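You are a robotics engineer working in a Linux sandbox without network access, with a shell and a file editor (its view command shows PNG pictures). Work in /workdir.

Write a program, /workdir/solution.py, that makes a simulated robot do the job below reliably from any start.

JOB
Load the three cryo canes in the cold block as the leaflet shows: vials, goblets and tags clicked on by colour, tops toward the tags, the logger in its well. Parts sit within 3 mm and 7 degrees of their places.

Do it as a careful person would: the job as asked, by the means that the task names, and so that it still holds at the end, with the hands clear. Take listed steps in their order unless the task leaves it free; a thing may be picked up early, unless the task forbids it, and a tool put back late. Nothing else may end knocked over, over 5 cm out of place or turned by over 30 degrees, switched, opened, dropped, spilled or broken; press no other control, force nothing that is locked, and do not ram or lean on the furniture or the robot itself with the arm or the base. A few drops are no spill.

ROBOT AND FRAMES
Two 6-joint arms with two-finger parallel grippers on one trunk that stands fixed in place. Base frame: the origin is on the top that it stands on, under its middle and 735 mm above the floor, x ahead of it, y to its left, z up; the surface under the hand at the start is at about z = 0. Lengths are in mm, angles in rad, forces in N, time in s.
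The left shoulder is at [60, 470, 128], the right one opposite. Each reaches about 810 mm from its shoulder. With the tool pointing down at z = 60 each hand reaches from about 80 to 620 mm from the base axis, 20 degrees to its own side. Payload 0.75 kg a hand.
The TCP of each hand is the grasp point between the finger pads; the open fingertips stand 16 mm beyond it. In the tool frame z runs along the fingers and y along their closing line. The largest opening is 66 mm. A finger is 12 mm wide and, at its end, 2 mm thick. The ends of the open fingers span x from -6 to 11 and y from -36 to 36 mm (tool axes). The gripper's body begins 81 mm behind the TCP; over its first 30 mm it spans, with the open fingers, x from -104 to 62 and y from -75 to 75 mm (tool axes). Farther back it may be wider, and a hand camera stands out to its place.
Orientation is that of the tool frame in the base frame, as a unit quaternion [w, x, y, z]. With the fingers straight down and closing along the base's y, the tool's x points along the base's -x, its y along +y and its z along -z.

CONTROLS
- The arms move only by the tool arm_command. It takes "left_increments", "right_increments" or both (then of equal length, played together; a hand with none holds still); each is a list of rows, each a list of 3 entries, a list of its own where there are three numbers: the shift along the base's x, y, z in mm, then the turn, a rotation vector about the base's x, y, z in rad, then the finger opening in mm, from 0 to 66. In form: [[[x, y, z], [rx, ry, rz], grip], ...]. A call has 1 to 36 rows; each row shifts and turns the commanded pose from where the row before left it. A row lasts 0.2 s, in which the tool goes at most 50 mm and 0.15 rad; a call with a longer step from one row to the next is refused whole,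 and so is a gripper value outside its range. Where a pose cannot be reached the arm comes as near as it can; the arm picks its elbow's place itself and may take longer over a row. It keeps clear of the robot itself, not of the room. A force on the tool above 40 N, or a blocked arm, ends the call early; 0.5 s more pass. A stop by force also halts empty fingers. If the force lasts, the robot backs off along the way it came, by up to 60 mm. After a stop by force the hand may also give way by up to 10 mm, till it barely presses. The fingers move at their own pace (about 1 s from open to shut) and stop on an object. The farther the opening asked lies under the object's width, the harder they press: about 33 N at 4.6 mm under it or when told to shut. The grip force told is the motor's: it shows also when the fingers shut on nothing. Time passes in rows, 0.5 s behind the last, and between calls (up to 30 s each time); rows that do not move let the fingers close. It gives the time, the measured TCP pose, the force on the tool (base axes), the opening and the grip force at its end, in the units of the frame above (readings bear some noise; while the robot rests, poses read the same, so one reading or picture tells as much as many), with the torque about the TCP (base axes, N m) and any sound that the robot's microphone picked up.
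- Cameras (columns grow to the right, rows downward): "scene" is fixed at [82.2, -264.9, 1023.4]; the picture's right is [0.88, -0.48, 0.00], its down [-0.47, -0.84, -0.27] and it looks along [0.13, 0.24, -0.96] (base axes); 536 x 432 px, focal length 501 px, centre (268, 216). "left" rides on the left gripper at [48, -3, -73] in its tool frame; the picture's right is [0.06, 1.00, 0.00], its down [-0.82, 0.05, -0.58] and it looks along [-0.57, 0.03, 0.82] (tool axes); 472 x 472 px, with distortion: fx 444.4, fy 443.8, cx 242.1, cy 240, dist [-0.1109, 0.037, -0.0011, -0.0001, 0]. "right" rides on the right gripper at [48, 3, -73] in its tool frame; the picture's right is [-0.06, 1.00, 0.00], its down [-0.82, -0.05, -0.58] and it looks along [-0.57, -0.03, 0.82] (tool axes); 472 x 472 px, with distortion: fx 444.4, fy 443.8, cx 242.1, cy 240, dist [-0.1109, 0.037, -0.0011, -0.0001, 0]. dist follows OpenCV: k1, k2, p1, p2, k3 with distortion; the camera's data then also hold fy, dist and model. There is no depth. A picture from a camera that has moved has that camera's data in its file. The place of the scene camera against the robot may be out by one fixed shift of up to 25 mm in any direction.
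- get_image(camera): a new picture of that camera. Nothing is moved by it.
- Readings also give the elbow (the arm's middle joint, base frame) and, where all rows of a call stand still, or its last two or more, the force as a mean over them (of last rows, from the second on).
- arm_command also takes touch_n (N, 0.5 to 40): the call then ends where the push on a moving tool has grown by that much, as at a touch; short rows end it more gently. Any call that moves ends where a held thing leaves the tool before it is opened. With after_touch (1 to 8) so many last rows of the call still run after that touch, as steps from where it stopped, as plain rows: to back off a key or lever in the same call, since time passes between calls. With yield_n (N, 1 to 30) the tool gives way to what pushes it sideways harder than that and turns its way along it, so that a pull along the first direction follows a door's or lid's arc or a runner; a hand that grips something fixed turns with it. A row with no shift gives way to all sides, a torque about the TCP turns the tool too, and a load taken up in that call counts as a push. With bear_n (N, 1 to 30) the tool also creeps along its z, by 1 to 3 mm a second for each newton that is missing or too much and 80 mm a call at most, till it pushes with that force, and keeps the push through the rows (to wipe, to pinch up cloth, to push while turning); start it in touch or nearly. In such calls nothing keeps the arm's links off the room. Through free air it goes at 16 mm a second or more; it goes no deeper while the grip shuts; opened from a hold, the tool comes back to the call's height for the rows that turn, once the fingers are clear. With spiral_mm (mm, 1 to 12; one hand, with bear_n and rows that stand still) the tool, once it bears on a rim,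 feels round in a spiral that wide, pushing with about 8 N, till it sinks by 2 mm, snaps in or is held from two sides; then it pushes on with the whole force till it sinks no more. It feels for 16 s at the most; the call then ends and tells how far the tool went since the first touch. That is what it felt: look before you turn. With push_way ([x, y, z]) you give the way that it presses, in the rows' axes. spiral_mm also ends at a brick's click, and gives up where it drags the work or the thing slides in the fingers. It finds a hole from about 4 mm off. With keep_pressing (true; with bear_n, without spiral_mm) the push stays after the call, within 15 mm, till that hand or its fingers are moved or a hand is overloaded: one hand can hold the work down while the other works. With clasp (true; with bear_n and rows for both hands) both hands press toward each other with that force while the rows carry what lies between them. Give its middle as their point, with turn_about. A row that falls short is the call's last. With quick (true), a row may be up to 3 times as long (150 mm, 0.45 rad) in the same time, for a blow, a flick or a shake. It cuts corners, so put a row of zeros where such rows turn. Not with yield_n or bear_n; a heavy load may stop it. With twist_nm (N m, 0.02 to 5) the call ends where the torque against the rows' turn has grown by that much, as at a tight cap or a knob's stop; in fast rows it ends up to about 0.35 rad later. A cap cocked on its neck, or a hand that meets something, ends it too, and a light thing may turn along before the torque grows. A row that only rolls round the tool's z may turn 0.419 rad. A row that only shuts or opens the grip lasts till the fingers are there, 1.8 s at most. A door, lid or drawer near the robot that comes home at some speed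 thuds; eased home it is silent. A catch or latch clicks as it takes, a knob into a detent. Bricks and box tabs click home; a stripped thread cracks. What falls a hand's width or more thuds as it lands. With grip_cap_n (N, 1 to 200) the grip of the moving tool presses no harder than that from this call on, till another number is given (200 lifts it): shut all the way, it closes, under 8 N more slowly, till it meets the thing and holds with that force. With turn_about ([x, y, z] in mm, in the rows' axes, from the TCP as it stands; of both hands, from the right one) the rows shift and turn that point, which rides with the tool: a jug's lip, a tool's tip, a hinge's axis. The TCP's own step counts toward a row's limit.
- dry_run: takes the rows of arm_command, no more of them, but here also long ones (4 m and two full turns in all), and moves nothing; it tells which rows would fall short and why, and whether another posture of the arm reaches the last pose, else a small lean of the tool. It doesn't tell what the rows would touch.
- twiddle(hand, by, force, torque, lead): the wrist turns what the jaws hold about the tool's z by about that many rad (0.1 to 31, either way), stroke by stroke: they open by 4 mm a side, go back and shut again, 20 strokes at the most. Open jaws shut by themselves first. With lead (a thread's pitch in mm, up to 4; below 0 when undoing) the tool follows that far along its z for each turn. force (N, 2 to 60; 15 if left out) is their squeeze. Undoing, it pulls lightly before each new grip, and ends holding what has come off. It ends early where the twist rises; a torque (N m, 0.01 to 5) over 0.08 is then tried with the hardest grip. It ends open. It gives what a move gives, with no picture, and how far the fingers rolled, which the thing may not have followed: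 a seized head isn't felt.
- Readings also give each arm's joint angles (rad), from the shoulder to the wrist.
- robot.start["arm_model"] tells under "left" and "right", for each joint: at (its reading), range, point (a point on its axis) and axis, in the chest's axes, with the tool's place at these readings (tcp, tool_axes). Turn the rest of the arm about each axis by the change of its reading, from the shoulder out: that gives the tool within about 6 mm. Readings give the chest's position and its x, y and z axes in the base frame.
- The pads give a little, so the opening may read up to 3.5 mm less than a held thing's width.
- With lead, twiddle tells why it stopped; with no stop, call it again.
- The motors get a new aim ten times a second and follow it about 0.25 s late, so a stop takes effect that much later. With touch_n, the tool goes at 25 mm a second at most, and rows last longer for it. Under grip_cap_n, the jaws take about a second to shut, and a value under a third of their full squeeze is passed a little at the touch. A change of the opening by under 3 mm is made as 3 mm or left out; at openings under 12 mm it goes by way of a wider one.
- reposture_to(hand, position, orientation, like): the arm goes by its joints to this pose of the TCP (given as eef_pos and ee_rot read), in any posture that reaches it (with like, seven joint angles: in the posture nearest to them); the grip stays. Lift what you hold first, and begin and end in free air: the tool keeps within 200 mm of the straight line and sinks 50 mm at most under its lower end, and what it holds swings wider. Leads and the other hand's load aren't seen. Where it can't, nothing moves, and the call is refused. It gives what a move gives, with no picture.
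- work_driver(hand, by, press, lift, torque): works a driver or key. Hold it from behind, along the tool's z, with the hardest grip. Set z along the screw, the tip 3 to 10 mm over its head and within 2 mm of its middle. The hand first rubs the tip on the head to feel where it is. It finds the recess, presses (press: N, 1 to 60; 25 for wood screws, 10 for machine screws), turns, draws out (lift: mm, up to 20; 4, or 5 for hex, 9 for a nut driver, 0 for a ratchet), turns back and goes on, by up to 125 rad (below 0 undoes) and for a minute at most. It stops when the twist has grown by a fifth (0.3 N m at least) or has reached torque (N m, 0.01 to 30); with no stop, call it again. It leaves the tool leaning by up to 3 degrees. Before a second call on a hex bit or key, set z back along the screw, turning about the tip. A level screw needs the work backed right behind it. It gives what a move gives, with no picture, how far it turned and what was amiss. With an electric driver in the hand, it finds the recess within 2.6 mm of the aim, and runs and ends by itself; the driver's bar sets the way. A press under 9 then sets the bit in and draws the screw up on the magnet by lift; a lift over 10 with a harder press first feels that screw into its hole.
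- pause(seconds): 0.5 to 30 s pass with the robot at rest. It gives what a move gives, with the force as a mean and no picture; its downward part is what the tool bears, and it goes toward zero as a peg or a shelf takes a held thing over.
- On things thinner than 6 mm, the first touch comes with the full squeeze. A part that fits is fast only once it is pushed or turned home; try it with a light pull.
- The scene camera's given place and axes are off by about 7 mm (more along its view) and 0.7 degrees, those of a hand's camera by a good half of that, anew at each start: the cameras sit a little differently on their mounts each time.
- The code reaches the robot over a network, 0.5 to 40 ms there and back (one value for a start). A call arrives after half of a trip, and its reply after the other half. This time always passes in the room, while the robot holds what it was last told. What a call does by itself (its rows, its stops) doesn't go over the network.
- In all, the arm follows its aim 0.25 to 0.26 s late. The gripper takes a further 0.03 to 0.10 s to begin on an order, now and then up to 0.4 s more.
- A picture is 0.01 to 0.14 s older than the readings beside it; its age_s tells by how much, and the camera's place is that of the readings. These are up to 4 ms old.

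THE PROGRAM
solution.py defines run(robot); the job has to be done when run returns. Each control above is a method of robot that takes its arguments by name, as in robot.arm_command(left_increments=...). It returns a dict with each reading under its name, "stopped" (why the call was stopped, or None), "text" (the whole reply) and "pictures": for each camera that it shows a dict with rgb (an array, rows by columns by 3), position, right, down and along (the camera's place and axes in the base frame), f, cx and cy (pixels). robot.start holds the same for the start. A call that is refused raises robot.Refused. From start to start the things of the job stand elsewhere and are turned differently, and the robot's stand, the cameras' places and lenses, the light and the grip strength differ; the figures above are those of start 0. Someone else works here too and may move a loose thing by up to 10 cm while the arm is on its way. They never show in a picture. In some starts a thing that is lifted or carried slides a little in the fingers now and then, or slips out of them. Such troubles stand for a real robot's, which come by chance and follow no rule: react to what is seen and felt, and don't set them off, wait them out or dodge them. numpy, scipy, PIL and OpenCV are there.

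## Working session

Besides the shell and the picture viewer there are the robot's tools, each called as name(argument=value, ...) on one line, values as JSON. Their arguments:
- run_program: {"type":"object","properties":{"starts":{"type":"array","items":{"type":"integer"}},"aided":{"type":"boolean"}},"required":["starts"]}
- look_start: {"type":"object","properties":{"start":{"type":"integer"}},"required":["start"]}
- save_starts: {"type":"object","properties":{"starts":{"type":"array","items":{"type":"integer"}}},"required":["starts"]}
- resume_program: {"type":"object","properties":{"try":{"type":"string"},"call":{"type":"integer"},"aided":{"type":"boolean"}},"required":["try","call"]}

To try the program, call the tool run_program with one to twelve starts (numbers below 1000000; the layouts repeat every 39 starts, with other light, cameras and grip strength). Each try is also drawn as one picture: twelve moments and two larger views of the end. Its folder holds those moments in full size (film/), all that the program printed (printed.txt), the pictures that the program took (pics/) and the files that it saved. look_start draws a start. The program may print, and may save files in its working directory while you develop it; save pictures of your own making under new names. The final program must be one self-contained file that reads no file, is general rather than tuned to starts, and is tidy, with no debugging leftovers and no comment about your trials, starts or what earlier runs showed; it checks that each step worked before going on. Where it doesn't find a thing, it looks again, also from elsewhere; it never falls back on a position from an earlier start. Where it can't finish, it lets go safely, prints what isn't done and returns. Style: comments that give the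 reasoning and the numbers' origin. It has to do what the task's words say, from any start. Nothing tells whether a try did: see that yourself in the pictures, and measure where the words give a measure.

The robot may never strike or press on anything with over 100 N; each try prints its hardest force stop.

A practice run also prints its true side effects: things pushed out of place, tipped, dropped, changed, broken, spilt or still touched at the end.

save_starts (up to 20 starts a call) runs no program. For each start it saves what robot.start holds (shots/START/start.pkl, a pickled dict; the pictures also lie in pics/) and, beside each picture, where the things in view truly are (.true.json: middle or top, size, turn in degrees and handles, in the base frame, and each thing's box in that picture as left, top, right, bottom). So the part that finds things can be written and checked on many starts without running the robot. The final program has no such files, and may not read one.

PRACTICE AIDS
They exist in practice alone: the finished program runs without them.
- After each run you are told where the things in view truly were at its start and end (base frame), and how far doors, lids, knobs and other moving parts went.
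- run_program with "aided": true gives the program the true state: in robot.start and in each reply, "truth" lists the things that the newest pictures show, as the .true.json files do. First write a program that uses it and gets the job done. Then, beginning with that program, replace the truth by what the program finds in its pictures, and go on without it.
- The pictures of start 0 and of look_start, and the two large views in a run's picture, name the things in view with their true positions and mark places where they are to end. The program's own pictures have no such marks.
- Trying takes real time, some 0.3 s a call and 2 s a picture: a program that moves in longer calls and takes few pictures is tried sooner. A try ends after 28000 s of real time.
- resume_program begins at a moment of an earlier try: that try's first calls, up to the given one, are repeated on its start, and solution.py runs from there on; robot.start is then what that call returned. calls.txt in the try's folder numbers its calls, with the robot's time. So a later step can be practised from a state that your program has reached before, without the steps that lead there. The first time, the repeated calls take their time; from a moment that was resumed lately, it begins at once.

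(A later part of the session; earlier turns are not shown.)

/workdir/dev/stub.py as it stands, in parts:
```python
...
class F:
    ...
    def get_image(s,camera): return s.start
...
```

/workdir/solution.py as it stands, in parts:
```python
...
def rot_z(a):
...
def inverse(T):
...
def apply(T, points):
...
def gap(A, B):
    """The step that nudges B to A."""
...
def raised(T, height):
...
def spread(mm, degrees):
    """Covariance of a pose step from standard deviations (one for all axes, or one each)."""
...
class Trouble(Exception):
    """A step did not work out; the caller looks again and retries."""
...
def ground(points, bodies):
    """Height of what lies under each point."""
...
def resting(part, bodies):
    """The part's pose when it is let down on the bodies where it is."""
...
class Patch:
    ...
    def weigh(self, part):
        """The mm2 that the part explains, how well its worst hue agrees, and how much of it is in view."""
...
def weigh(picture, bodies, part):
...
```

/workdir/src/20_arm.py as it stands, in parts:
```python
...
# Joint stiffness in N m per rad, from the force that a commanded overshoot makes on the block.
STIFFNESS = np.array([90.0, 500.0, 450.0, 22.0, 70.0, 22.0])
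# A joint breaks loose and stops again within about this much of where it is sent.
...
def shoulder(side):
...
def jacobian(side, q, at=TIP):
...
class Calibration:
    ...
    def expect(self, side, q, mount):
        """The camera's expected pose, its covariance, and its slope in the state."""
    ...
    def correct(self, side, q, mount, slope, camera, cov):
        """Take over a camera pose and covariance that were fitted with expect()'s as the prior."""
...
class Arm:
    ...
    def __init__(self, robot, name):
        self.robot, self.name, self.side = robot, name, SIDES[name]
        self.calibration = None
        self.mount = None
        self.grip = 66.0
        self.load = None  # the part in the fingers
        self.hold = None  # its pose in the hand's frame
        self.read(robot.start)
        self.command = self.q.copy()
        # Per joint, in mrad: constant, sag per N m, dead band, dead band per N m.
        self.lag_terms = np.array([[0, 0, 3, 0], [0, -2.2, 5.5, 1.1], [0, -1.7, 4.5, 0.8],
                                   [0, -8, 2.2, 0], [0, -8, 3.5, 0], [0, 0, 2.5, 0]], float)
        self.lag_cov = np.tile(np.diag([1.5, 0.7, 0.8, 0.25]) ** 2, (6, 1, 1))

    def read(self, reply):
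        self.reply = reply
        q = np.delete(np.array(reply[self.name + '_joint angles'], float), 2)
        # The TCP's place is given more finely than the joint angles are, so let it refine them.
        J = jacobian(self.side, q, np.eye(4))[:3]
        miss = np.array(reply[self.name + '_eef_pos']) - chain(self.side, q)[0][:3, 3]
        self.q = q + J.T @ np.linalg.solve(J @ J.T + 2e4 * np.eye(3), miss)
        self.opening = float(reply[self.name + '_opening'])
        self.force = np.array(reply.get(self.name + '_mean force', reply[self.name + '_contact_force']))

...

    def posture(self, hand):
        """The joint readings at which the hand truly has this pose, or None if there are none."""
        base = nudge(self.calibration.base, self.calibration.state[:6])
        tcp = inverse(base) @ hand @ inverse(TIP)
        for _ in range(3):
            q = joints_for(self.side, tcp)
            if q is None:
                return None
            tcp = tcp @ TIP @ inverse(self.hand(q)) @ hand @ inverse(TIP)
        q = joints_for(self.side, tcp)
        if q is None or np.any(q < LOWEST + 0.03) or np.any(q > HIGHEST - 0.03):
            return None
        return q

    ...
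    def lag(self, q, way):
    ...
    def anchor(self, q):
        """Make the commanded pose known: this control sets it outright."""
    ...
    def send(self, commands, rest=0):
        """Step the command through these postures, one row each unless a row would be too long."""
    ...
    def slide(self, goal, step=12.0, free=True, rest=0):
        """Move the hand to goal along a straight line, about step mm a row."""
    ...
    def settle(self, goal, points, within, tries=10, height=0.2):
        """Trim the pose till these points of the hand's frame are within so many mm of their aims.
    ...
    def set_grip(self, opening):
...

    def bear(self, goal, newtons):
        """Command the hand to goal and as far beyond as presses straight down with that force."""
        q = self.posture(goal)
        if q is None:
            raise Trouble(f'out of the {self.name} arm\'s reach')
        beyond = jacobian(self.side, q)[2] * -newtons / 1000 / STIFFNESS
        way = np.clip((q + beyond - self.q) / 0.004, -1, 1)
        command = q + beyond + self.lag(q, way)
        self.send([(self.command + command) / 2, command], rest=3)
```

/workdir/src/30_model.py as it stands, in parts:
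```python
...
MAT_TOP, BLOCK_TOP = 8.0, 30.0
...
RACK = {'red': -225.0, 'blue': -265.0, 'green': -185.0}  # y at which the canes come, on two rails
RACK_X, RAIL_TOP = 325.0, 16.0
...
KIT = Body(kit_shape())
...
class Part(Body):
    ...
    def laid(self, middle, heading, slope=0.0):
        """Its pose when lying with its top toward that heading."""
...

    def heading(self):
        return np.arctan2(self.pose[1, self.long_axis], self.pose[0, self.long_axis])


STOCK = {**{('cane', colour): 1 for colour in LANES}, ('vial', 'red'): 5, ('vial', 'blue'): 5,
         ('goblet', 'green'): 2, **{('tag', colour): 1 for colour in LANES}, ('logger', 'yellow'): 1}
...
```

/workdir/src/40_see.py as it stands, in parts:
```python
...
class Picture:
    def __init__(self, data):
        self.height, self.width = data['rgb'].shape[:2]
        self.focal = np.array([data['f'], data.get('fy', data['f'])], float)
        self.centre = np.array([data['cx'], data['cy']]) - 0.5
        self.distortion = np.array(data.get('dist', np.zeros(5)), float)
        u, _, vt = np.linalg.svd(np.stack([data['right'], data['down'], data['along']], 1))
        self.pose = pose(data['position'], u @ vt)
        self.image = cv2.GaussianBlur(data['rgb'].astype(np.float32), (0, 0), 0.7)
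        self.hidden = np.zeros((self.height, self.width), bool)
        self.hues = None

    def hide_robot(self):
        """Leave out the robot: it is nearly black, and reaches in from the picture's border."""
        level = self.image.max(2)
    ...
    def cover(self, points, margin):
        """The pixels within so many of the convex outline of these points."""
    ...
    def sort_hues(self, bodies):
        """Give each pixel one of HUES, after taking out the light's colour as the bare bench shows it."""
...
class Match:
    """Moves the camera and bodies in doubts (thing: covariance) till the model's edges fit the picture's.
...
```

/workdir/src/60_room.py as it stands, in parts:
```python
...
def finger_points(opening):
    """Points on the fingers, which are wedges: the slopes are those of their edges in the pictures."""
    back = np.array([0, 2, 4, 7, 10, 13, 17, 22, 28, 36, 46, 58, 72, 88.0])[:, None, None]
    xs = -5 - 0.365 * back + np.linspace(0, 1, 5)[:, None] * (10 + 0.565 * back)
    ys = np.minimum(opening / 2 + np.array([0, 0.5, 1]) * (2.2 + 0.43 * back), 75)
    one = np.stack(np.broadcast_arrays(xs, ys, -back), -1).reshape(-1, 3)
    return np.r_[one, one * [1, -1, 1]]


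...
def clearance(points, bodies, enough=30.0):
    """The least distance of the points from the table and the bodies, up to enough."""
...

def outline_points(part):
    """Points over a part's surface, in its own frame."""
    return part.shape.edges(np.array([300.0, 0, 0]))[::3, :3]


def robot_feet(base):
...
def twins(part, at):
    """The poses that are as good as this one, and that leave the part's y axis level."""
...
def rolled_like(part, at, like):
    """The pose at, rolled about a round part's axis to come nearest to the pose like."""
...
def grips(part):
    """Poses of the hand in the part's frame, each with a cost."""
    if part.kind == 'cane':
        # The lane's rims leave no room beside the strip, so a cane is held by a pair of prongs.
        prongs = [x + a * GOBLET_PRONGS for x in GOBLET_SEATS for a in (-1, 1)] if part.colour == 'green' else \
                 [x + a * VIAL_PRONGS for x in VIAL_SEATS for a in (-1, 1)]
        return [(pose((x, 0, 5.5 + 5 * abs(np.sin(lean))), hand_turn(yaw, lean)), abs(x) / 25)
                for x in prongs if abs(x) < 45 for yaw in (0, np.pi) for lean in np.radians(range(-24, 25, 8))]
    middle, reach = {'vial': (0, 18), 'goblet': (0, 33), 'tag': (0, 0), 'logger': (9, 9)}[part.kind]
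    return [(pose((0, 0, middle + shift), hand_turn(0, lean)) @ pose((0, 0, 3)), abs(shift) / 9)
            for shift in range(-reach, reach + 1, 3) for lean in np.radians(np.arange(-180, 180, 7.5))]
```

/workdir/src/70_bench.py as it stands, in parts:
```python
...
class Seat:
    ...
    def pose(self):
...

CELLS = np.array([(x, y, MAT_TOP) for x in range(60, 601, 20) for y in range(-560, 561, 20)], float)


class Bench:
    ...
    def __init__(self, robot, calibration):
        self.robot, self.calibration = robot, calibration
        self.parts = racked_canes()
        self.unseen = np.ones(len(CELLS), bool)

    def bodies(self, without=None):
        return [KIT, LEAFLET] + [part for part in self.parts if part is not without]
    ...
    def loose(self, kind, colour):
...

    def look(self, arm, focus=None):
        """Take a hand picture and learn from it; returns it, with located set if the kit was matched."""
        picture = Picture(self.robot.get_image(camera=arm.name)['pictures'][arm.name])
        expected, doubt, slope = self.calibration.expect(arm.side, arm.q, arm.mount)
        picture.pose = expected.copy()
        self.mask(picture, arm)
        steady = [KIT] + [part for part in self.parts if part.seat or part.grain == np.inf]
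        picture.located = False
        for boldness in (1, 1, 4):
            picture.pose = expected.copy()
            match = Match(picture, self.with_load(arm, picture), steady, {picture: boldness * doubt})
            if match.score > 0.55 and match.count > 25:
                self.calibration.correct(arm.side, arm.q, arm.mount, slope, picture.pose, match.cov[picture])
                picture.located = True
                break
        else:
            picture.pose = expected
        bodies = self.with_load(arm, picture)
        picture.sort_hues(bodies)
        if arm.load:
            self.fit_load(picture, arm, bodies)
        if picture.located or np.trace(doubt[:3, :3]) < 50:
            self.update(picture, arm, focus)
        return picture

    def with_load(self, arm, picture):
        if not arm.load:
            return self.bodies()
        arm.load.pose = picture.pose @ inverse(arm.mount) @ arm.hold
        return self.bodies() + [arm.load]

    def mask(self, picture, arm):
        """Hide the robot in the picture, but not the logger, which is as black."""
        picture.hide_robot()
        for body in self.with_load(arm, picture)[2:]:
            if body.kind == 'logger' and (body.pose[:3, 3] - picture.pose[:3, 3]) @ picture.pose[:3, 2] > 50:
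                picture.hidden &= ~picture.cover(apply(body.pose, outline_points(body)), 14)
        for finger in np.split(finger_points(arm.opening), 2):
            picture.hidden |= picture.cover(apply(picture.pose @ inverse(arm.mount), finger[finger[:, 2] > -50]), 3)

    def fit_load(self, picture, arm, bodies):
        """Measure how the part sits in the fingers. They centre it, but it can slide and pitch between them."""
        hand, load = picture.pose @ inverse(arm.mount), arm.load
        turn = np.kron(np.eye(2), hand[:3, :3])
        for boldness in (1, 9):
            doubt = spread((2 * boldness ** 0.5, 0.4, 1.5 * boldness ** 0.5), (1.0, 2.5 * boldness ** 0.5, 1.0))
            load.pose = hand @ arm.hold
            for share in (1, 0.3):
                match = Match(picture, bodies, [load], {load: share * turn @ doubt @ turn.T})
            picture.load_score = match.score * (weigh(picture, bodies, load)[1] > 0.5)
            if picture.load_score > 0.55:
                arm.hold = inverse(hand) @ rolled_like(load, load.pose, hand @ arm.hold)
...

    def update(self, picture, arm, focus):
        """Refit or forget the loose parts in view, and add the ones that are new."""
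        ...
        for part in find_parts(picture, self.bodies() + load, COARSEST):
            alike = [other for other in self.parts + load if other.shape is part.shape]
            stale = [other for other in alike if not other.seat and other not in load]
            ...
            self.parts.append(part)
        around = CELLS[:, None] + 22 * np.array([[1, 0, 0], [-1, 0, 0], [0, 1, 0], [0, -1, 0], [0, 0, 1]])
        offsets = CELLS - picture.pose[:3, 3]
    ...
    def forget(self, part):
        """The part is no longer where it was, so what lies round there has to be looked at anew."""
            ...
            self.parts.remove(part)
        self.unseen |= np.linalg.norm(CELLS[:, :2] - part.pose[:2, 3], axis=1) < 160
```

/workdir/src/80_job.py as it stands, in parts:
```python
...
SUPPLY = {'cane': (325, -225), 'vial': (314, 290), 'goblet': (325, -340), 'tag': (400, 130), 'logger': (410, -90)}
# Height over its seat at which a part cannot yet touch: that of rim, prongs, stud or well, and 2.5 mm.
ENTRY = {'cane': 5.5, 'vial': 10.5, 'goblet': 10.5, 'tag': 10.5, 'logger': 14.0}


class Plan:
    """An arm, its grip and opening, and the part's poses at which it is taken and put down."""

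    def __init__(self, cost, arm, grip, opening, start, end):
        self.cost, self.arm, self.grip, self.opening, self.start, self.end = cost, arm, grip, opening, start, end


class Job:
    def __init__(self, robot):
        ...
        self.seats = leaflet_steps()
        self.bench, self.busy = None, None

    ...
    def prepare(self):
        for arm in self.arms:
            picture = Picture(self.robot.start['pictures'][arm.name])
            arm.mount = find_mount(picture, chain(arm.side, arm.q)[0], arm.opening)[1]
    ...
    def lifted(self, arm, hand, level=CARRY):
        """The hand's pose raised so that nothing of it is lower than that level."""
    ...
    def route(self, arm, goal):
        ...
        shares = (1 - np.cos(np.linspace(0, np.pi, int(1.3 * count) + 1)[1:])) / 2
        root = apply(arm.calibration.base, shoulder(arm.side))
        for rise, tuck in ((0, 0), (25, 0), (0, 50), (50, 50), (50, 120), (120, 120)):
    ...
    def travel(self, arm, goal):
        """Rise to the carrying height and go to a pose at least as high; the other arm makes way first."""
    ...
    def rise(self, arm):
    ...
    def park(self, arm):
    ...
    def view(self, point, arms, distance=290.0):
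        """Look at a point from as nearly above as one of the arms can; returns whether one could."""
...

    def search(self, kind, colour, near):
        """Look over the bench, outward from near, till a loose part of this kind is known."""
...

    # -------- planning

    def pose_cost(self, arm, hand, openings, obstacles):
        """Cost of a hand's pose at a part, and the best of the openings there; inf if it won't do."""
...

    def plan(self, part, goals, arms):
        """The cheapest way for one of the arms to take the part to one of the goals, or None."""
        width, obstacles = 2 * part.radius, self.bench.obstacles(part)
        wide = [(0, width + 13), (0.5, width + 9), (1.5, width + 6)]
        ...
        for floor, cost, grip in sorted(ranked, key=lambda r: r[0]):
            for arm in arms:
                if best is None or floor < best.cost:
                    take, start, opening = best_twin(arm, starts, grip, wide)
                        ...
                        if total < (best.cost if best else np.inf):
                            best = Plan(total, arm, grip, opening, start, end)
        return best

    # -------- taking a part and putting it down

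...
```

View /workdir/v/a.png

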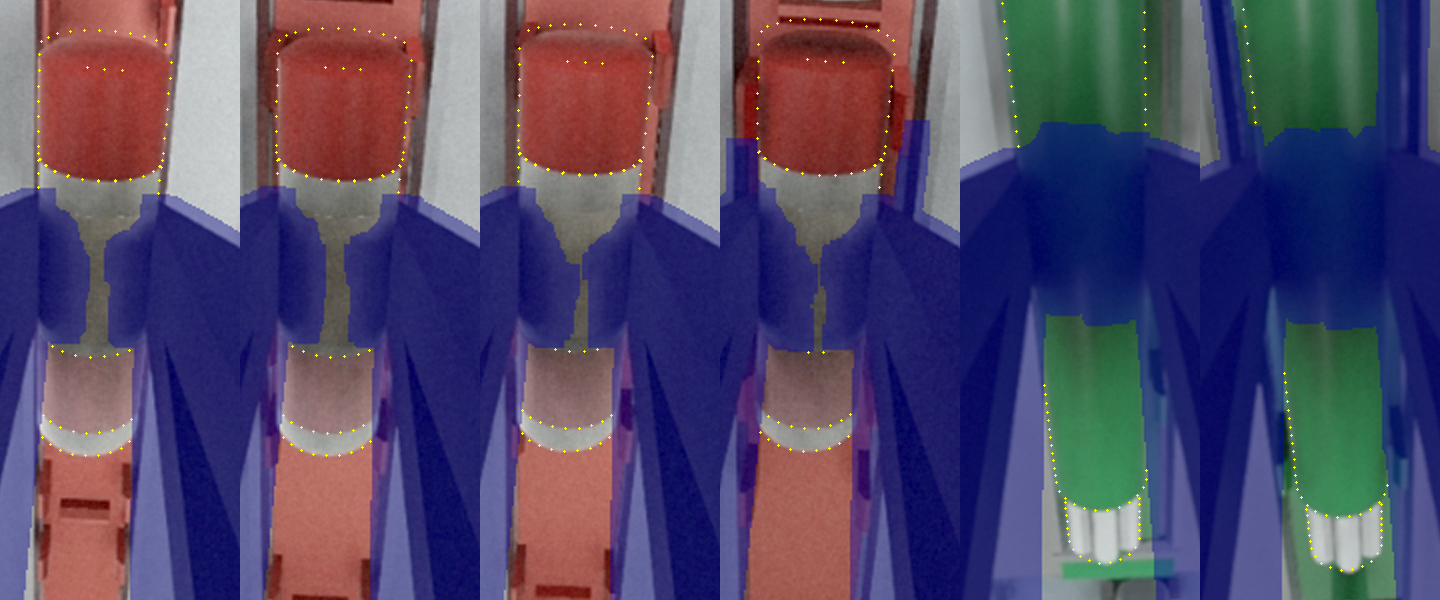

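```bash
cd /workdir && python - <<'E'
s=open('src/20_arm.py').read()
a=s.index("    def bear(self, goal, newtons):")
s=s[:a]+'''    def press(self, newtons):
        """Press straight down till the reading reaches that force, or something clicks."""
        for attempt in range(9):
            lacking = newtons - self.force[2]
            if self.clicked or lacking < 1.5:
                return
            beyond = jacobian(self.side, self.q)[2] * -min(lacking, 12) / 1000 / STIFFNESS
            # Joints that last moved the other way have their dead band to cross first.
            way = np.clip(beyond / 0.004, -1, 1)
            slack = np.maximum(np.sign(way) * (self.q + self.lag(self.q, way) - self.command), 0) * np.sign(way)
            self.send([self.command + slack + beyond / 2, self.command + slack + beyond], rest=3)

    def relax(self):
        """Take off any push, without moving."""
        self.send([self.q + self.lag(self.q, np.zeros(6))], rest=1)
'''
s=s.replace("""        self.hold = None  # its pose in the hand's frame
""","""        self.hold = None  # its pose in the hand's frame
        self.clicked = False
""")
s=s.replace("""        self.reply = reply
""","""        self.reply = reply
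        self.clicked |= any(sound in str(reply.get('heard')) for sound in ('snap', 'click'))
""")
s=s.replace("STIFFNESS = np.array([90.0, 500.0, 450.0, 22.0, 70.0, 22.0])","STIFFNESS = np.array([90.0, 400.0, 360.0, 22.0, 60.0, 22.0])")
open('src/20_arm.py','w').write(s)

s=open('src/60_room.py').read()
s=s.replace("ys = np.minimum(opening / 2 + np.array([0, 0.5, 1]) * (2.2 + 0.43 * back), 75)","ys = np.minimum(opening / 2 + 0.1 * back + np.array([0, 0.5, 1]) * (2.2 + 0.33 * back), 75)")
s=s.replace("@ pose((0, 0, 3)), abs(shift) / 9)","@ pose((0, 0, 2.8)), abs(shift) / 9)").replace("\n\n\n\ndef outline_points","\n\n\ndef outline_points")
open('src/60_room.py','w').write(s)

s=open('src/70_bench.py').read()
a=s.index("    def look(self, arm, focus=None):"); b=s.index("    def with_load(")
s=s[:a]+'''    def look(self, arm, focus=None):
        """Take a hand picture and learn from it, above all where the part in focus is."""
        picture = Picture(self.robot.get_image(camera=arm.name)['pictures'][arm.name])
        expected, doubt, slope = self.calibration.expect(arm.side, arm.q, arm.mount)
        picture.pose = expected.copy()
        self.mask(picture, arm)
        # A cane has a little play in its lane; the one in focus is placed along with the camera.
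        canes = [focus] if focus and focus.seat and focus.kind == 'cane' else []
        steady = [KIT] + (canes or [part for part in self.parts if part.seat or part.grain == np.inf])
        for boldness in (1, 1, 4):
            before = {thing: thing.pose.copy() for thing in [picture] + canes}
            match = Match(picture, self.with_load(arm, picture), steady,
                          {picture: boldness * doubt, **{cane: LANE_PLAY for cane in canes}})
            picture.located = match.score > 0.55 and match.count > 25
            if picture.located:
                self.calibration.correct(arm.side, arm.q, arm.mount, slope, picture.pose, match.cov[picture])
                break
            for thing, at in before.items():
                thing.pose = at
        for part in self.parts:
            if part.seat and part.seat.on:
                part.pose = part.seat.pose
        bodies = self.with_load(arm, picture)
        picture.sort_hues(bodies)
        if arm.load:
            self.fit_load(picture, arm, bodies)
        if picture.located or np.trace(doubt[:3, :3]) < 50:
            self.update(picture, arm, focus)
        return picture

'''+s[b:]
s=s.replace("""        for finger in np.split(finger_points(arm.opening), 2):
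            picture.hidden |= picture.cover(apply(picture.pose @ inverse(arm.mount), finger[finger[:, 2] > -50]), 3)""","""        for finger in np.split(finger_points(2 * arm.load.radius if arm.load else arm.opening), 2):
            picture.hidden |= picture.cover(apply(picture.pose @ inverse(arm.mount), finger[finger[:, 2] > -50]), 2)""")
s=s.replace("doubt = spread((2 * boldness ** 0.5, 0.4, 1.5 * boldness ** 0.5), (1.0, 2.5 * boldness ** 0.5, 1.0))","doubt = spread((2 * boldness, 0.4, 0.8 * boldness), (1.0, 2.5 * boldness, 1.0))").replace("for boldness in (1, 9):","for boldness in (1, 3):")
a=s.index("            alike = [other"); b=s.index("        around = CELLS")
s=s[:a]+'''            if sum(other.shape is part.shape for other in self.parts + load
                   if other.seat or other in load) < STOCK[part.kind, part.colour]:
                self.parts.append(part)
'''+s[b:]
s=s.replace("""        self.unseen = np.ones(len(CELLS), bool)
""","""        self.unseen = np.ones(len(CELLS), bool)
        self.lost = {}  # where a part of each kind and colour was last missed
""")
s=s.replace("""        self.unseen |= np.linalg.norm(CELLS[:, :2] - part.pose[:2, 3], axis=1) < 160""","""        if part.seat:
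            part.seat.part = None
        self.lost[part.kind, part.colour] = part.pose[:2, 3]
        self.unseen |= np.linalg.norm(CELLS[:, :2] - part.pose[:2, 3], axis=1) < 160

    def misfit(self, picture, part):
        \"\"\"How far (mm) the picture shows a seated part's ends off their places; None if it hardly shows it.\"\"\"
        bodies, believed = self.bodies(), part.pose
        if weigh(picture, bodies, part)[2] < (0.15 if part.kind == 'cane' else 0.4):
            return None
        ends = part.ends()
        for share in (1.0, 0.4):
            doubt = spread(1.2 * share, np.degrees(1.2 * share / max(20, np.abs(ends).max())))
            match = Match(picture, bodies, [part], {part: doubt})
        agree, found, part.pose = weigh(picture, bodies, part)[1], part.pose, believed
        if match.score < 0.4 or agree < 0.55:
            return np.inf
        return np.linalg.norm(apply(found, ends) - apply(part.seat.pose, ends), axis=1).max()

    def free_place(self, part, roots):
        \"\"\"A point on bare mat or table with room for the part, in good reach from these shoulders.\"\"\"
        radius, obstacles = np.abs(part.shape.bounds).max() + 18, self.obstacles(part)
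        offsets = np.arange(-radius, radius, 2.5)
        disc = np.array([(x, y, 0) for x in offsets for y in offsets if np.hypot(x, y) < radius])
        reach = np.abs(np.linalg.norm(CELLS[:, None, :2] - np.array(roots)[:, :2], axis=2) - 400).max(1)
        cost = np.maximum(reach, 90) + 0.2 * np.linalg.norm(CELLS - part.pose[:3, 3], axis=1) + 200 * self.unseen
        for cell in CELLS[np.argsort(cost)]:
            heights = ground(cell + disc, obstacles)
            if np.ptp(heights) < 0.5 and heights.max() < MAT_TOP + 0.5:
                return np.r_[cell[:2], heights.max()]
        raise Trouble('there is no free place to lay it down')
""")
s=s.replace("""for y in range(-560, 561, 20)], float)
""","""for y in range(-560, 561, 20)], float)
LANE_PLAY = spread((0.25, 0.6, 0.05), (0.01, 0.01, 0.08))
""")
open('src/70_bench.py','w').write(s)

s=open('src/30_model.py').read()
s=s.replace('''    def heading(self):''','''    def ends(self):
        """The ends of its long axis, in its own frame."""
        return np.outer(self.shape.bounds[:, self.long_axis], np.eye(3)[self.long_axis])

    def heading(self):''')
open('src/30_model.py','w').write(s)
s=open('src/40_see.py').read()
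s=s.replace("""        self.hues = None
""","""        self.hues = None
        self.located = False  # whether the camera was placed by the kit in view
        self.load_score = 0.0  # share of the held part's edges that were found
""")
open('src/40_see.py','w').write(s)

s=open('src/80_job.py').read()
a=s.index("    def search(self"); b=s.index("    # -------- planning")
s=s[:a]+'''    def sweep(self, near, enough, reach=np.inf, distance=290.0):
        """Look over what has not been seen of the bench, outward from near, till enough() says so."""
        distances = np.linalg.norm(CELLS[:, :2] - near, axis=1)
        while (self.bench.unseen & (distances < reach)).any() and not enough():
            unseen = CELLS[self.bench.unseen & (distances < reach)]
            wanted = np.exp(-np.linalg.norm(unseen[:, :2] - near, axis=1) / 80)
            point = unseen[((np.linalg.norm(unseen[:, None] - unseen, axis=2) < 75) @ wanted).argmax()]
            self.view(point, self.arms, distance)
            self.bench.unseen &= np.linalg.norm(CELLS - point, axis=1) > 45

    def search(self, kind, colour):
        """The loose parts of this kind; they are looked for where they come, where one went missing, then all over."""
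        def count():
            return sum((part.kind, part.colour) == (kind, colour) for part in self.bench.parts)

        near = self.bench.lost.get((kind, colour), SUPPLY[kind])
        self.sweep(near, lambda: count() >= STOCK[kind, colour], reach=170)
        for distance in (290.0, 220.0):
            self.sweep(near, lambda: self.bench.loose(kind, colour), distance=distance)
            if self.bench.loose(kind, colour):
                return self.bench.loose(kind, colour)
            self.bench.unseen[:] = True
        raise Trouble('it was not found')

'''+s[b:]
s=s.replace('''    def plan(self, part, goals, arms):
        """The cheapest way for one of the arms to take the part to one of the goals, or None."""
        width, obstacles = 2 * part.radius, self.bench.obstacles(part)''','''    def plan(self, part, goals, without=None):
        """The cheapest way for either arm to take the part to one of the goals, or None."""
        width, obstacles = 2 * part.radius, self.bench.obstacles(without or part)''')
s=s.replace("            for arm in arms:\n                if best is None or floor","            for arm in self.arms:\n                if best is None or floor")
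s=s.replace("best = Plan(total, arm, grip, opening, start, end)","best = Plan(total, part, arm, grip, opening, start, end)")
s=s.replace('''    def __init__(self, cost, arm, grip, opening, start, end):
        self.cost, self.arm, self.grip, self.opening, self.start, self.end = cost, arm, grip, opening, start, end
''','''    def __init__(self, cost, part, arm, grip, opening, start, end):
        self.cost, self.part, self.arm, self.grip, self.opening = cost, part, arm, grip, opening
        self.start, self.end = start, end
''')
s=s.replace("root = apply(arm.calibration.base, shoulder(arm.side))","root = arm.root()").replace("apply(arm.calibration.base, shoulder(arm.side))","arm.root()")
a=s.index("    # -------- taking a part and putting it down")
s=s[:a]+'''    def nearest_arm(self, point):
        return min(self.arms, key=lambda arm: np.linalg.norm(arm.root() - point))

    def rests(self, part, arms):
        """Poses at a free place from which the part is easier to take; an upturned one is laid down first."""
        if part.kind == 'cane':
            return [pose((RACK_X, RACK[part.colour], RAIL_TOP), rot_z(yaw)) for yaw in (0, np.pi)]
        place = self.bench.free_place(part, [arm.root() for arm in arms])
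        if part.kind in ('tag', 'logger') and part.pose[2, 2] > -0.7:
            return [pose(place + [0, 0, -part.shape.bounds[0, 2]])]
        return [part.laid(place + [0, 0, part.radius], heading) for heading in np.radians(range(0, 360, 45))]

    def relay(self, part, seat):
        """The cheapest way to a place of rest, with the cost of going on to the seat from there, or None."""
        best = None
        for rest in self.rests(part, [self.nearest_arm(at[:3, 3]) for at in (part.pose, seat.pose)]):
            first = self.plan(part, [rest])
            if first and (best is None or first.cost + RELAY_COST < best.cost):
                second = self.plan(Part(part.kind, part.colour, rest), [seat.pose], without=part)
                first.cost += RELAY_COST + (second.cost if second else 50)
                best = first if best is None or first.cost < best.cost else best
        return best

    def choose(self, seat):
        """The next move for this seat, and whether it ends there or at a place of rest."""
        parts = self.search(seat.kind, seat.colour)
        direct = cheapest(self.plan(part, [seat.pose]) for part in parts)
        if direct and direct.cost < RELAY_COST + 2:
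            return direct, True
        for part in sorted(parts, key=lambda part: np.linalg.norm(part.pose[:3, 3] - seat.pose[:3, 3])):
            best = cheapest([direct, self.relay(part, seat)])
            if best:
                return best, best is direct
        # There is no room for the fingers, so a loose neighbour has to make way.
        for other in self.bench.parts:
            if not other.seat and any(clearance(apply(other.pose, outline_points(other)) + [0, 0, 0.01], [part]) < 15
                                      for part in parts if part is not other):
                aside = self.plan(other, self.rests(other, [self.nearest_arm(other.pose[:3, 3])]))
                if aside:
                    return aside, False
        for part in parts:
            self.bench.forget(part)
        raise Trouble('no hand can get at it')

    # -------- taking a part and putting it down

    def approach(self, plan):
        """Go over the part and look at it, till the plan for it holds still; returns that plan."""
        part, goal = plan.part, plan.end
        for _ in range(4):
            plan.arm.grip = 66.0
            self.travel(plan.arm, self.lifted(plan.arm, plan.start @ plan.grip))
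            self.bench.look(plan.arm, part)
            if part not in self.bench.parts:
                raise Trouble('it is no longer where it was')
            plan = self.plan(part, [goal])
            if plan is None:
                raise Trouble('it lies otherwise than it seemed')
            way = gap(self.lifted(plan.arm, plan.start @ plan.grip), plan.arm.hand())
            if part.grain < 0.5 and np.linalg.norm(way * [1, 1, 0.3, 40, 40, 40]) < 10:
                return plan
        raise Trouble('it could not be made out')

    def take(self, plan):
        part, arm = plan.part, plan.arm

        def aim():
            if part not in self.bench.parts:
                raise Trouble('it is no longer where it was')
            start = rolled_like(part, resting(part, self.bench.bodies(part)), plan.start)
            if np.linalg.norm(gap(start, plan.start) * [1, 1, 1, 25, 25, 25]) > 8:
                raise Trouble('it lies otherwise than it seemed')
            return start @ plan.grip

        arm.set_grip(plan.opening)
        arm.slide(raised(aim(), 16))
        self.bench.look(arm, part)
        hand = aim()
        jaws = np.array([[-8, 0, 0], [8, 0, 0.0]])
        arm.slide(raised(hand, 9))
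        arm.settle(raised(hand, 9), jaws, 1.3)
        arm.slide(hand, step=5)
        arm.settle(hand, jaws, 2.2, tries=3, height=1.6)
        arm.set_grip(0)
        self.bench.parts.remove(part)
        # The fingers push the part to their middle and turn it square to them.
        hold = inverse(arm.hand()) @ hand @ inverse(plan.grip)
        arm.load, arm.hold = part, pose(hold[:3, 3] * [1, 0, 1], inverse(plan.grip)[:3, :3])
        if not arm.holds():
            raise Trouble('the fingers did not close on it')
        arm.slide(raised(arm.hand(), 14), step=5)

    def watch(self, arm, focus=None):
        """Look, and make sure that the load is still in the fingers."""
        self.bench.look(arm, focus)
        if not arm.holds():
            raise Trouble('it slipped out of the fingers')

    def insert(self, arm, seat, like):
        """Bring the load over its seat, trim it there by sight, and let it down into it."""
        part, cane = arm.load, seat.on and seat.on.part
        marks = part.ends()[:1] if abs(like[2, part.long_axis]) > 0.7 else part.ends()

        def aim(height=0.0):
            return raised(rolled_like(part, seat.pose, like) @ inverse(arm.hold), height)

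        self.travel(arm, self.lifted(arm, aim()))
        self.watch(arm, cane)
        for _ in range(6):
            if clearance(apply(aim(1), finger_points(2 * part.radius)), self.bench.obstacles(), 3) < 0:
                raise Trouble('it has slid in the fingers')
            arm.slide(aim(ENTRY[part.kind] + 1), step=8)
            for _ in range(2):
                self.watch(arm, cane)
                arm.settle(aim(ENTRY[part.kind]), apply(arm.hold, marks), 0.8)
            arm.clicked = False
            arm.slide(aim(), step=3, free=False, rest=2)
            arm.press(TOUCH)
            self.watch(arm, cane)
            if arm.clicked or arm.hand()[2, 3] - aim()[2, 3] < PERCHED[part.kind]:
                return
            arm.relax()
        raise Trouble('it did not go into its place')

    def let_go(self, arm):
        part = arm.load
        part.pose, part.grain = arm.hand() @ arm.hold, 1.0
        arm.relax()
        arm.set_grip(2 * part.radius + 6)
        arm.load = None
        self.bench.parts.append(part)
        arm.slide(raised(arm.hand(), 15), step=6, free=False)
        self.rise(arm)
        arm.set_grip(66)
        return part

    def lay_down(self, arm, rest):
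        self.travel(arm, self.lifted(arm, rest @ inverse(arm.hold)))
        self.watch(arm)
        arm.slide(raised(rest @ inverse(arm.hold), 8))
        arm.slide(rest @ inverse(arm.hold), step=3, free=False, rest=2)
        arm.press(TOUCH - 2)
        self.bench.look(arm, self.let_go(arm))

    def fasten(self, arm, seat, like):
        self.insert(arm, seat, like)
        if seat.on:
            arm.press(FIRM)
        part = self.let_go(arm)
        part.pose, part.seat, seat.part = seat.pose, seat, part
        seat.clicked = arm.clicked
        misfit = self.bench.misfit(self.bench.look(arm, seat.on.part if seat.on else part), part)
        if not arm.clicked and (misfit is None or misfit > 2.5):
            self.bench.forget(part)
            raise Trouble('it does not sit right')

    # -------- the whole job

    def recover(self):
        """After any trouble: lift the hand clear, and lay down what it still holds."""
        arm = self.busy
        if arm is None:
            return
        if arm.load and not arm.holds():
            self.bench.forget(arm.load)
            arm.load = None
        arm.relax()
        if not arm.load:
            arm.set_grip(min(66.0, arm.opening + 8))
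        arm.slide(raised(arm.hand(), 15), step=6, free=False)
        self.rise(arm)
        arm.anchor(arm.q)
        if arm.load:
            self.lay_down(arm, self.way_out(arm))

    def way_out(self, arm):
        """A pose of rest for the load that the arm can reach as it holds it."""
        part = arm.load
        part.pose = arm.hand() @ arm.hold
        options = [(self.pose_cost(arm, at @ inverse(arm.hold), [(0, 2 * part.radius + 2)], self.bench.obstacles())[0]
                    + 10 * (1 + (at @ inverse(arm.hold))[2, 2]), at)
                   for rest in self.rests(part, [arm]) for at in twins(part, rest)]
        return min(options, key=lambda option: option[0])[1]

    def fill(self, seat):
        for _ in range(8):
            try:
                if self.troubled:
                    self.recover()
                    self.troubled = False
                plan, direct = self.choose(seat)
                plan = self.approach(plan)
                self.take(plan)
                if direct:
                    return self.fasten(plan.arm, seat, plan.end)
                self.lay_down(plan.arm, plan.end)
            except Trouble as trouble:
                print(f'{seat}: {trouble}')
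                self.troubled = True

    def work(self):
        self.prepare()
        for seat in self.seats:
            if seat.on is None or seat.on.part:
                self.fill(seat)
        self.park(self.busy)


def cheapest(plans):
    return min((plan for plan in plans if plan), key=lambda plan: plan.cost, default=None)


def run(robot):
    Job(robot).work()
'''
s=s.replace("self.bench, self.busy = None, None","self.bench, self.busy, self.troubled = None, None, False")
s=s.replace("""'logger': 14.0}
""","""'logger': 14.0}
# A part that comes to rest so much higher than its seat is perched on one of those.
PERCHED = {'cane': 1.8, 'vial': 2.5, 'goblet': 2.5, 'tag': 4.0, 'logger': 5.0}
# Readings of force, which hold some 4 N of friction: a touch, and a push for a clip of up to 25 N.
TOUCH, FIRM = 9.0, 35.0
RELAY_COST = 4.0
""")
open('src/80_job.py','w').write(s)
s=open('src/20_arm.py').read()
s=s.replace('''    def posture(self, hand):''','''    def root(self):
        return apply(self.calibration.base, shoulder(self.side))

    def holds(self):
        """Whether the fingers are shut on something as wide as the load; the pads give by about 1.3 mm."""
        return abs(self.opening + 1.3 - 2 * self.load.radius) < 2.5

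    def posture(self, hand):''')
open('src/20_arm.py','w').write(s)
E
cat > dev/wrap.py <<'E'

import pickle, time, traceback, sys, builtins
np.set_printoptions(precision=1, suppress=True, linewidth=250)
LOG = []; LASTPIC = [None]; NOTES = open('notes.txt', 'w'); CALLS = [0]; CLOCK = [0]; SUM = []; DY = [0]; LOOKS = [0]
def say(*a): builtins.print(CALLS[0], *a, file=NOTES, flush=True)
def print(*a): say('!!', *a); SUM.append(' '.join(map(str, a))[:70])
class Recorder:
    def __init__(s, robot): s.robot = robot; s.start = robot.start; s.Refused = robot.Refused
    def __getattr__(s, name):
        def call(**k):
            r = getattr(s.robot, name)(**k); CALLS[0] += 1; CLOCK[0] = r.get('clock', CLOCK[0])
            e = {a: b for a, b in r.items() if a != 'pictures'}
            if name == 'get_image': LASTPIC[0] = e
            LOG.append(dict(kind='call', name=name, args=k, r=e, n=CALLS[0]))
            if r.get('stopped'): say('   STOPPED', r['stopped'], '|', [l for l in r['text'].split('\n') if ':' not in l or len(l) > 90])
            if r.get('heard'): say('   heard', r['heard'])
            return r
        return call
def true_of(part):
    c = [np.array(x['centre']) - [0, DY[0], 6 * (part.kind == 'cane')] - part.pose[:3, 3] for x in (LASTPIC[0] or {}).get('truth') or [] if x['name'].split()[-1] == part.kind]
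    return min(c, key=np.linalg.norm) if c else ''
def hook(cls, name, after=None, before=None):
    old = getattr(cls, name)
    def new(self, *a, **k):
        pre = before(self, *a, **k) if before else None
        r = old(self, *a, **k)
        if after: after(self, r, pre, *a, **k)
        return r
    setattr(cls, name, new)
def after_look(self, p, pre, arm, focus=None):
    before, known = pre; DY[0] = round(-self.calibration.base[1, 3] / 50) * 50
    LOG.append(dict(kind='look', name=arm.name, pose=p.pose, score=float(p.located), q=arm.q, mount=arm.mount, opening=arm.opening, n=CALLS[0], dy=DY[0],
                    parts=[(x.kind, x.colour, x.pose.copy(), bool(x.seat)) for x in self.parts], load=arm.load and (arm.load.kind, arm.load.colour, arm.load.pose.copy())))
    say('      look', LOOKS[0], arm.name[0], arm.hand()[:3, 3].round(), '' if p.located else 'UNLOCATED', gap(arm.hand(), before)[:3],
        *(['hold', round(p.load_score, 2), arm.hold[:3, 3], np.degrees(np.arcsin(arm.hold[:3, arm.load.long_axis].clip(-1, 1))), true_of(arm.load)] if arm.load else []),
        *['+%s%s' % (x, x.pose[:3, 3].round()) for x in self.parts if x not in known], *['-%s%s' % (x, x.pose[:3, 3].round()) for x in known if x not in self.parts])
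    LOOKS[0] += 1
hook(Bench, 'look', after_look, lambda self, arm, focus=None: (arm.hand(), list(self.parts)))
hook(Arm, 'settle', lambda self, e, n, *a, **k: CALLS[0] > n and say('      settle', CALLS[0] - n, round(e, 1), gap(self.hand(), a[0])[:3]), lambda *a, **k: CALLS[0])
hook(Arm, 'send', lambda self, *a, **k: LOG.append(dict(kind='sent', name=self.name, command=self.command.copy(), q=self.q.copy(), n=CALLS[0])))
hook(Arm, 'press', lambda self, r, pre, f: say('   press', f, 'calls', CALLS[0] - pre[0], 'F', self.force, 'clicked' * self.clicked, 'moved', gap(self.hand(), pre[1])[:3], 'at', self.load and (self.hand() @ self.hold)[:3, 3]), lambda self, f: (CALLS[0], self.hand()))
hook(Bench, 'misfit', lambda self, r, pre, p, part: say('   misfit', part, r and round(r, 1), true_of(part)))
hook(Job, 'choose', lambda self, r, t, seat: say('==', seat, seat.pose[:2, 3].round(), r[0].arm.name, 'from', r[0].part.pose[:3, 3].round(), 'cost', round(r[0].cost, 1), 'direct' if r[1] else 'RELAY %s' % r[0].end[:3, 3].round(), r[0].grip[:3, 3], round(r[0].opening),
     'lean', [round(np.degrees(np.arccos(min(1, -(at @ r[0].grip)[2, 2])))) for at in (r[0].start, r[0].end)], 't', round(CLOCK[0]), round(time.process_time() - t, 1)), lambda *a: time.process_time())
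hook(Job, 'fasten', lambda self, r, pre, arm, seat, like: seat.on and not arm.clicked and print(seat, 'NO CLICK'))
_work = work if 'work' in globals() else run
def run(robot):
    t = time.time(); c = time.process_time()
    try: _work(Recorder(robot))
    except Exception: traceback.print_exc(file=NOTES); builtins.print(traceback.format_exc()[-200:])
    finally:
        NOTES.flush(); pickle.dump(LOG, open('log.pkl', 'wb')); builtins.print('real', round(time.time() - t), 'cpu', round(time.process_time() - c), 'calls', CALLS[0], SUM[:8])
E
cat > dev/x1.py <<'E'

def work(robot):
    job=Job(robot); job.prepare()
    for k in (0,1,2,15,16,17,18,3,4,8,13): job.fill(job.seats[k])
E
./build.sh dev/x1.py dev/wrap.py; python -c "import ast;ast.parse(open('solution.py').read())"; python -m pyflakes solution.py 2>&1 | head
```

```text
python3.13: No module named pyflakes
```

run_program(starts=[1,0], aided=true)

```text
start 1: the program ran to its end; ended at 409 s after 318 calls; force stops 0; side effects: none; picture: runs/012_start1/film.png
truly, at the start (base frame, mm): red cane middle [325.0, -225.0, 22.0], turned 180.0 degrees; blue cane middle [325.0, -265.0, 22.0], turned 180.0 degrees; green cane middle [325.0, -185.0, 22.0], turned 180.0 degrees; temperature logger middle [456.0, -85.0, 31.0], turned -12.0 degrees; red vial middle [176.0, 268.0, 14.0], turned 76.0 degrees; red vial middle [272.0, 315.0, 14.0], turned 90.0 degrees; red vial middle [314.0, 235.0, 14.0], turned -90.0 degrees; red vial middle [338.0, 344.0, 14.0], turned 2.0 degrees; red vial middle [398.0, 315.0, 14.0], turned -90.0 degrees; blue vial middle [223.0, 360.0, 14.0], turned 165.0 degrees; blue vial middle [272.0, 235.0, 14.0], turned -90.0 degrees; blue vial middle [288.0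, 396.0, 14.0], turned -153.0 degrees; blue vial middle [356.0, 235.0, 14.0], turned 90.0 degrees; blue vial middle [402.0, 204.0, 14.0], turned 25.0 degrees; straw goblet middle [397.0, -315.0, 14.0], turned 180.0 degrees; red tag middle [349.0, 127.0, 15.0], turned 42.0 degrees
truly, at the end (base frame, mm): red cane middle [205.0, 21.0, 36.0], turned -90.0 degrees; blue cane middle [241.0, 19.0, 36.0], turned -90.0 degrees; green cane middle [278.0, 20.0, 37.0], turned -90.0 degrees; temperature logger middle [308.0, -106.0, 53.0], turned -52.0 degrees; red vial middle [176.0, 268.0, 14.0], turned 76.0 degrees; red vial middle [272.0, 315.0, 14.0], turned 90.0 degrees; red vial middle [205.0, 119.0, 38.0], turned -90.0 degrees; red vial middle [338.0, 344.0, 14.0], turned 2.0 degrees; red vial middle [205.0, 66.0, 38.0], turned -90.0 degrees; blue vial middle [223.0, 360.0, 14.0], turned 165.0 degrees; blue vial middle [241.0, 117.0, 38.0], turned -89.0 degrees; blue vial middle [287.0, 396.0, 14.0], turned -153.0 degrees; blue vial middle [356.0, 235.0, 14.0], turned 90.0 degrees; blue vial middle [401.0, 204.0, 14.0], turned 25.0 degrees; straw goblet middle [245.0, -369.0, 13.0], turned 95.0 degrees; straw goblet middle [278.0, 80.0, 39.0], turned -90.0 degrees
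real 461 cpu 45 calls 318 []

start 0: the program ran to its end; ended at 461 s after 356 calls; force stops 0; side effects: none; picture: runs/012_start0/film.png
truly, at the start (base frame, mm): red cane middle [325.0, -325.0, 22.0], turned 180.0 degrees; blue cane middle [325.0, -365.0, 22.0], turned 180.0 degrees; green cane middle [325.0, -285.0, 22.0], turned 180.0 degrees; temperature logger middle [419.0, -230.0, 31.0], turned -72.0 degrees; red vial middle [180.0, 167.0, 14.0], turned -125.0 degrees; red vial middle [272.0, 215.0, 14.0], turned 90.0 degrees; red vial middle [314.0, 135.0, 14.0], turned -90.0 degrees; red vial middle [382.0, 223.0, 14.0], turned 108.0 degrees; red vial middle [425.0, 197.0, 14.0], turned 102.0 degrees; blue vial middle [175.0, 255.0, 14.0], turned -23.0 degrees; blue vial middle [273.0, 120.0, 14.0], turned 90.0 degrees; blue vial middle [314.0, 215.0, 14.0], turned -90.0 degrees; blue vial middle [379.0, 141.0, 14.0], turned 86.0 degrees; blue vial middle [456.0, 141.0, 14.0], turned -21.0 degrees; straw goblet middle [397.0, -415.0, 14.0], turned 180.0 degrees; red tag middle [365.0, 15.0, 15.0], turned -90.0 degrees
truly, at the end (base frame, mm): red cane middle [205.0, -79.0, 36.0], turned -90.0 degrees; blue cane middle [241.0, -81.0, 36.0], turned -90.0 degrees; green cane middle [277.0, -80.0, 36.0], turned -90.0 degrees; temperature logger middle [308.0, -205.0, 53.0], turned -73.0 degrees; red vial middle [205.0, -34.0, 38.0], turned -90.0 degrees; red vial middle [272.0, 215.0, 14.0], turned 90.0 degrees; red vial middle [205.0, 19.0, 38.0], turned -90.0 degrees; red vial middle [382.0, 223.0, 14.0], turned 108.0 degrees; red vial middle [425.0, 197.0, 14.0], turned 102.0 degrees; blue vial middle [241.0,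 17.0, 38.0], turned -90.0 degrees; blue vial middle [273.0, 120.0, 14.0], turned 90.0 degrees; blue vial middle [314.0, 215.0, 14.0], turned -90.0 degrees; blue vial middle [379.0, 141.0, 14.0], turned 86.0 degrees; blue vial middle [456.0, 141.0, 14.0], turned -21.0 degrees; straw goblet middle [243.0, -424.0, 14.0], turned 35.0 degrees; straw goblet middle [277.0, -20.0, 38.0], turned -90.0 degrees
real 508 cpu 50 calls 356 ['green cane: the right arm was stopped: stopped in row 1 (right hand): ']
```

```bash
cd /workdir && cut -c1-200 runs/012_start1/notes.txt | grep -v "look.*\]$" | head -120; echo; grep -n "look" runs/012_start1/notes.txt | grep -c UNLOC
```

```text
12 == red cane [205.  20.] right from [ 325. -225.   16.] cost 0.4 direct [9.5 0.  5.5] 30 lean [0, 0] t 28 0.0
28       settle 2 0.7 [ 0.2  0.4 -0.9]
31    press 9.0 calls 1 F [ 1.5  4.  12.7]  moved [-0.  -0.2 -0.2] at [205.5  19.8  29.8]
38    misfit red cane 0.7 [ 0.6 -0.7  0. ]
38 == blue cane [241.  20.] right from [ 325. -265.   16.] cost 0.4 direct [9.5 0.  5.5] 30 lean [0, 0] t 60 0.0
53       settle 1 0.5 [-0.3 -0.4  0.5]
56       settle 2 0.7 [-0.   0.6  0.3]
58    press 9.0 calls 1 F [ 3.2  7.2 13.8]  moved [ 0.   0.1 -0.1] at [241.3  20.   29.7]
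65    misfit blue cane 0.6 [-0.1 -0.6  0. ]
65 == green cane [277.  20.] right from [ 325. -185.   16.] cost 1.2 direct [-28.    0.    5.5] 30 lean [0, 0] t 93 0.1
82    press 9.0 calls 1 F [-3.2 -7.1  8.1]  moved [-0.   0.1  0. ] at [277.2  20.3  30.3]
89    misfit green cane 0.9 [-0.5 -0.3 -0. ]
89 == red tag [205. 156.] left from [349. 127.  15.] cost 0.3 direct [ 0.   0.  -2.8] 29 lean [0, 0] t 125 0.0
102       look 27 l [205. 156.  67.]  [ 0.2 -1.1 -0.1] hold 0.82 [-1.4 -0.  -3.6] [  0.3  -0.1 -89.7] 
104       look 28 l [205. 158.  46.]  [0.  0.  0.1] hold 0.86 [-1.3 -0.  -3.5] [  0.1  -0.2 -89.8] 
106       settle 2 0.5 [0.4 0.1 1.8]
107       look 29 l [206. 157.  47.]  [ 0.2  0.1 -0.1] hold 0.79 [-1.4 -0.  -3.4] [ -0.1  -0.2 -89.8] 
109    press 9.0 calls 1 F [0.1 0.8 9.4]  moved [ 0.  -0.2 -0.3] at [205.6 156.4  38.1]
110       look 30 l [205. 157.  35.]  [-0.2 -0.3 -0. ] hold 0.84 [-1.5 -0.  -3.3] [  0.6  -0.2 -89.4] 
111    heard snap
111    press 35.0 calls 1 F [ 0.7  2.4 16.2] clicked moved [ 0.2  0.2 -1. ] at [205.7 156.1  37. ]
117    misfit red tag 0.2 
117 == blue tag [241. 156.] left from [425. 157.  15.] cost 0.0 direct [ 0.   0.  -2.8] 29 lean [0, 0] t 160 0.0
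125       settle 2 0.9 [ 0.5 -0.8  0.7]
131       look 34 l [240. 157.  68.]  [0.3 0.3 0.4] hold 0.77 [-0.8 -0.1 -3.3] [ -0.   -0.1 -89.9] 
133       look 35 l [240. 156.  46.]  [ 0.  -0.1 -0.1] hold 0.72 [-0.8 -0.1 -3.4] [  0.3  -0.1 -89.7] 
134       look 36 l [240. 157.  45.]  [-0.2  0.4 -0.7] hold 0.66 [-0.9 -0.1 -3.4] [  1.   -0.1 -89. ] 
136       settle 2 0.7 [0.4 0.5 0.4]
138    press 9.0 calls 1 F [ 2.1 -2.6 11.4]  moved [ 0.2  0.1 -0.5] at [240.5 154.4  38.1]
139       look 37 l [240. 155.  35.]  [ 0.1 -0.5  0. ] hold 0.79 [-0.9 -0.1 -3.4] [  1.6  -0.1 -88.4] 
141    heard snap
141    press 35.0 calls 2 F [ 0.9  2.2 23.2] clicked moved [ 0.3  0.7 -1.4] at [240.8 154.6  36.7]
147    misfit blue tag 0.2 
147 == green tag [277. 156.] left from [464. 130.  15.] cost 0.2 direct [ 0.   0.  -2.8] 29 lean [0, 0] t 192 0.1
155       settle 2 1.0 [-0.5  0.9  0.1]
158       settle 2 0.9 [ 0.4 -0.7  0.3]
163       look 41 l [277. 156.  69.]  [ 0.3 -0.1  0.4] hold 0.76 [-0.5 -0.1 -2.9] [  0.5  -0.3 -89.5] 
165       look 42 l [277. 157.  47.]  [-0.2  0.4  0.1] hold 0.61 [-0.4 -0.1 -3. ] [  0.7  -0.4 -89.2] 
166       look 43 l [277. 157.  47.]  [ 0.  -0.  -0.1] hold 0.64 [-0.4 -0.1 -3. ] [  0.9  -0.5 -89. ] 
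168    press 9.0 calls 1 F [0.1 0.3 9.1]  moved [ 0.1 -0.1 -0.3] at [278.  155.9  39.2]
169       look 44 l [278. 156.  36.]  [-0.3 -0.1 -0. ] hold 0.61 [-0.4 -0.1 -3.1] [  1.3  -0.5 -88.6] 
170    heard snap
170    press 35.0 calls 1 F [-1.6  3.  14.9] clicked moved [-0.6  0.  -0.9] at [277.1 155.8  38.2]
176    misfit green tag 0.2 
176 == logger [ 308. -105.] right from [456. -85.  31.] cost 0.5 direct [0.  0.  6.2] 31 lean [1, 0] t 229 0.3
184       settle 1 0.6 [ 0.1 -0.3 -2.6]
187       settle 2 0.6 [0.5 0.3 0. ]
196    press 9.0 calls 0 F [1.3 1.9 7.6]  moved [0. 0. 0.] at [ 307.9 -104.6   53.7]
202    misfit logger 0.7 [ 0. -1.  0.]
205 == red vial [205. 119.] left from [314. 235.  14.] cost 0.1 direct [-2.8  0.  -0. ] 26 lean [0, 0] t 269 2.2
222    press 9.0 calls 1 F [-0.3  0.7  7.5]  moved [-0.  -0.  -0.5] at [205.7 119.3  37.3]
225    heard snap
225    press 35.0 calls 2 F [-0.1  2.4 24.5] clicked moved [ 0.1 -0.  -0.2] at [206.1 119.1  37.6]
231    misfit red vial 0.5 [ 0.4 -0.1  0.2]
231 == red vial [206.  66.] left from [398. 315.  14.] cost 0.1 direct [-2.8  0.  -0. ] 26 lean [0, 0] t 301 0.4
246       settle 1 0.7 [ 0.5  0.5 -0.3]
249    press 9.0 calls 1 F [-0.3  1.7  7.5]  moved [ 0.  -0.  -0.5] at [205.1  67.   36.7]
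251    heard snap
251    press 35.0 calls 1 F [ 1.4 -2.5 18.9] clicked moved [ 0.5 -1.3  0. ] at [205.6  65.7  36.7]
257    misfit red vial 0.7 [-0.5  0.   0.2]
257 == blue vial [241. 117.] left from [272. 235.  14.] cost 0.1 direct [-2.8  0.  -0. ] 26 lean [0, 0] t 332 2.1
272       settle 1 0.8 [ 0.3  0.6 -2. ]
275    press 9.0 calls 1 F [ 2.  -3.  12.7]  moved [ 0.1  0.1 -0.4] at [240.5 117.9  36.9]
277    heard snap
277    press 35.0 calls 1 F [ 0.9 -1.5 20.1] clicked moved [ 0.2 -1.1 -0.3] at [240.8 116.8  36.5]
283    misfit blue vial 0.7 [ 0.4 -0.4  0.2]
286 == green goblet [277.  81.] right from [ 397. -315.   14.] cost 2.0 direct [2.8 0.  0.4] 26 lean [8, 7] t 368 2.7
301       settle 1 0.7 [ 0.1 -0.2 -3.4]
307       settle 5 0.3 [-0.   0.2  0.6]
309    press 9.0 calls 1 F [ 3.4  7.9 11.8]  moved [-0.3 -0.3 -0.8] at [278.1  80.8  36. ]
312    heard snap
312    press 35.0 calls 2 F [-2.1 -9.1 21.3] clicked moved [ 0.1 -0.3 -0.2] at [278.1  80.7  35.8]
318    misfit green goblet 0.7 [ 0.3 -0.6  1.2]

0
```

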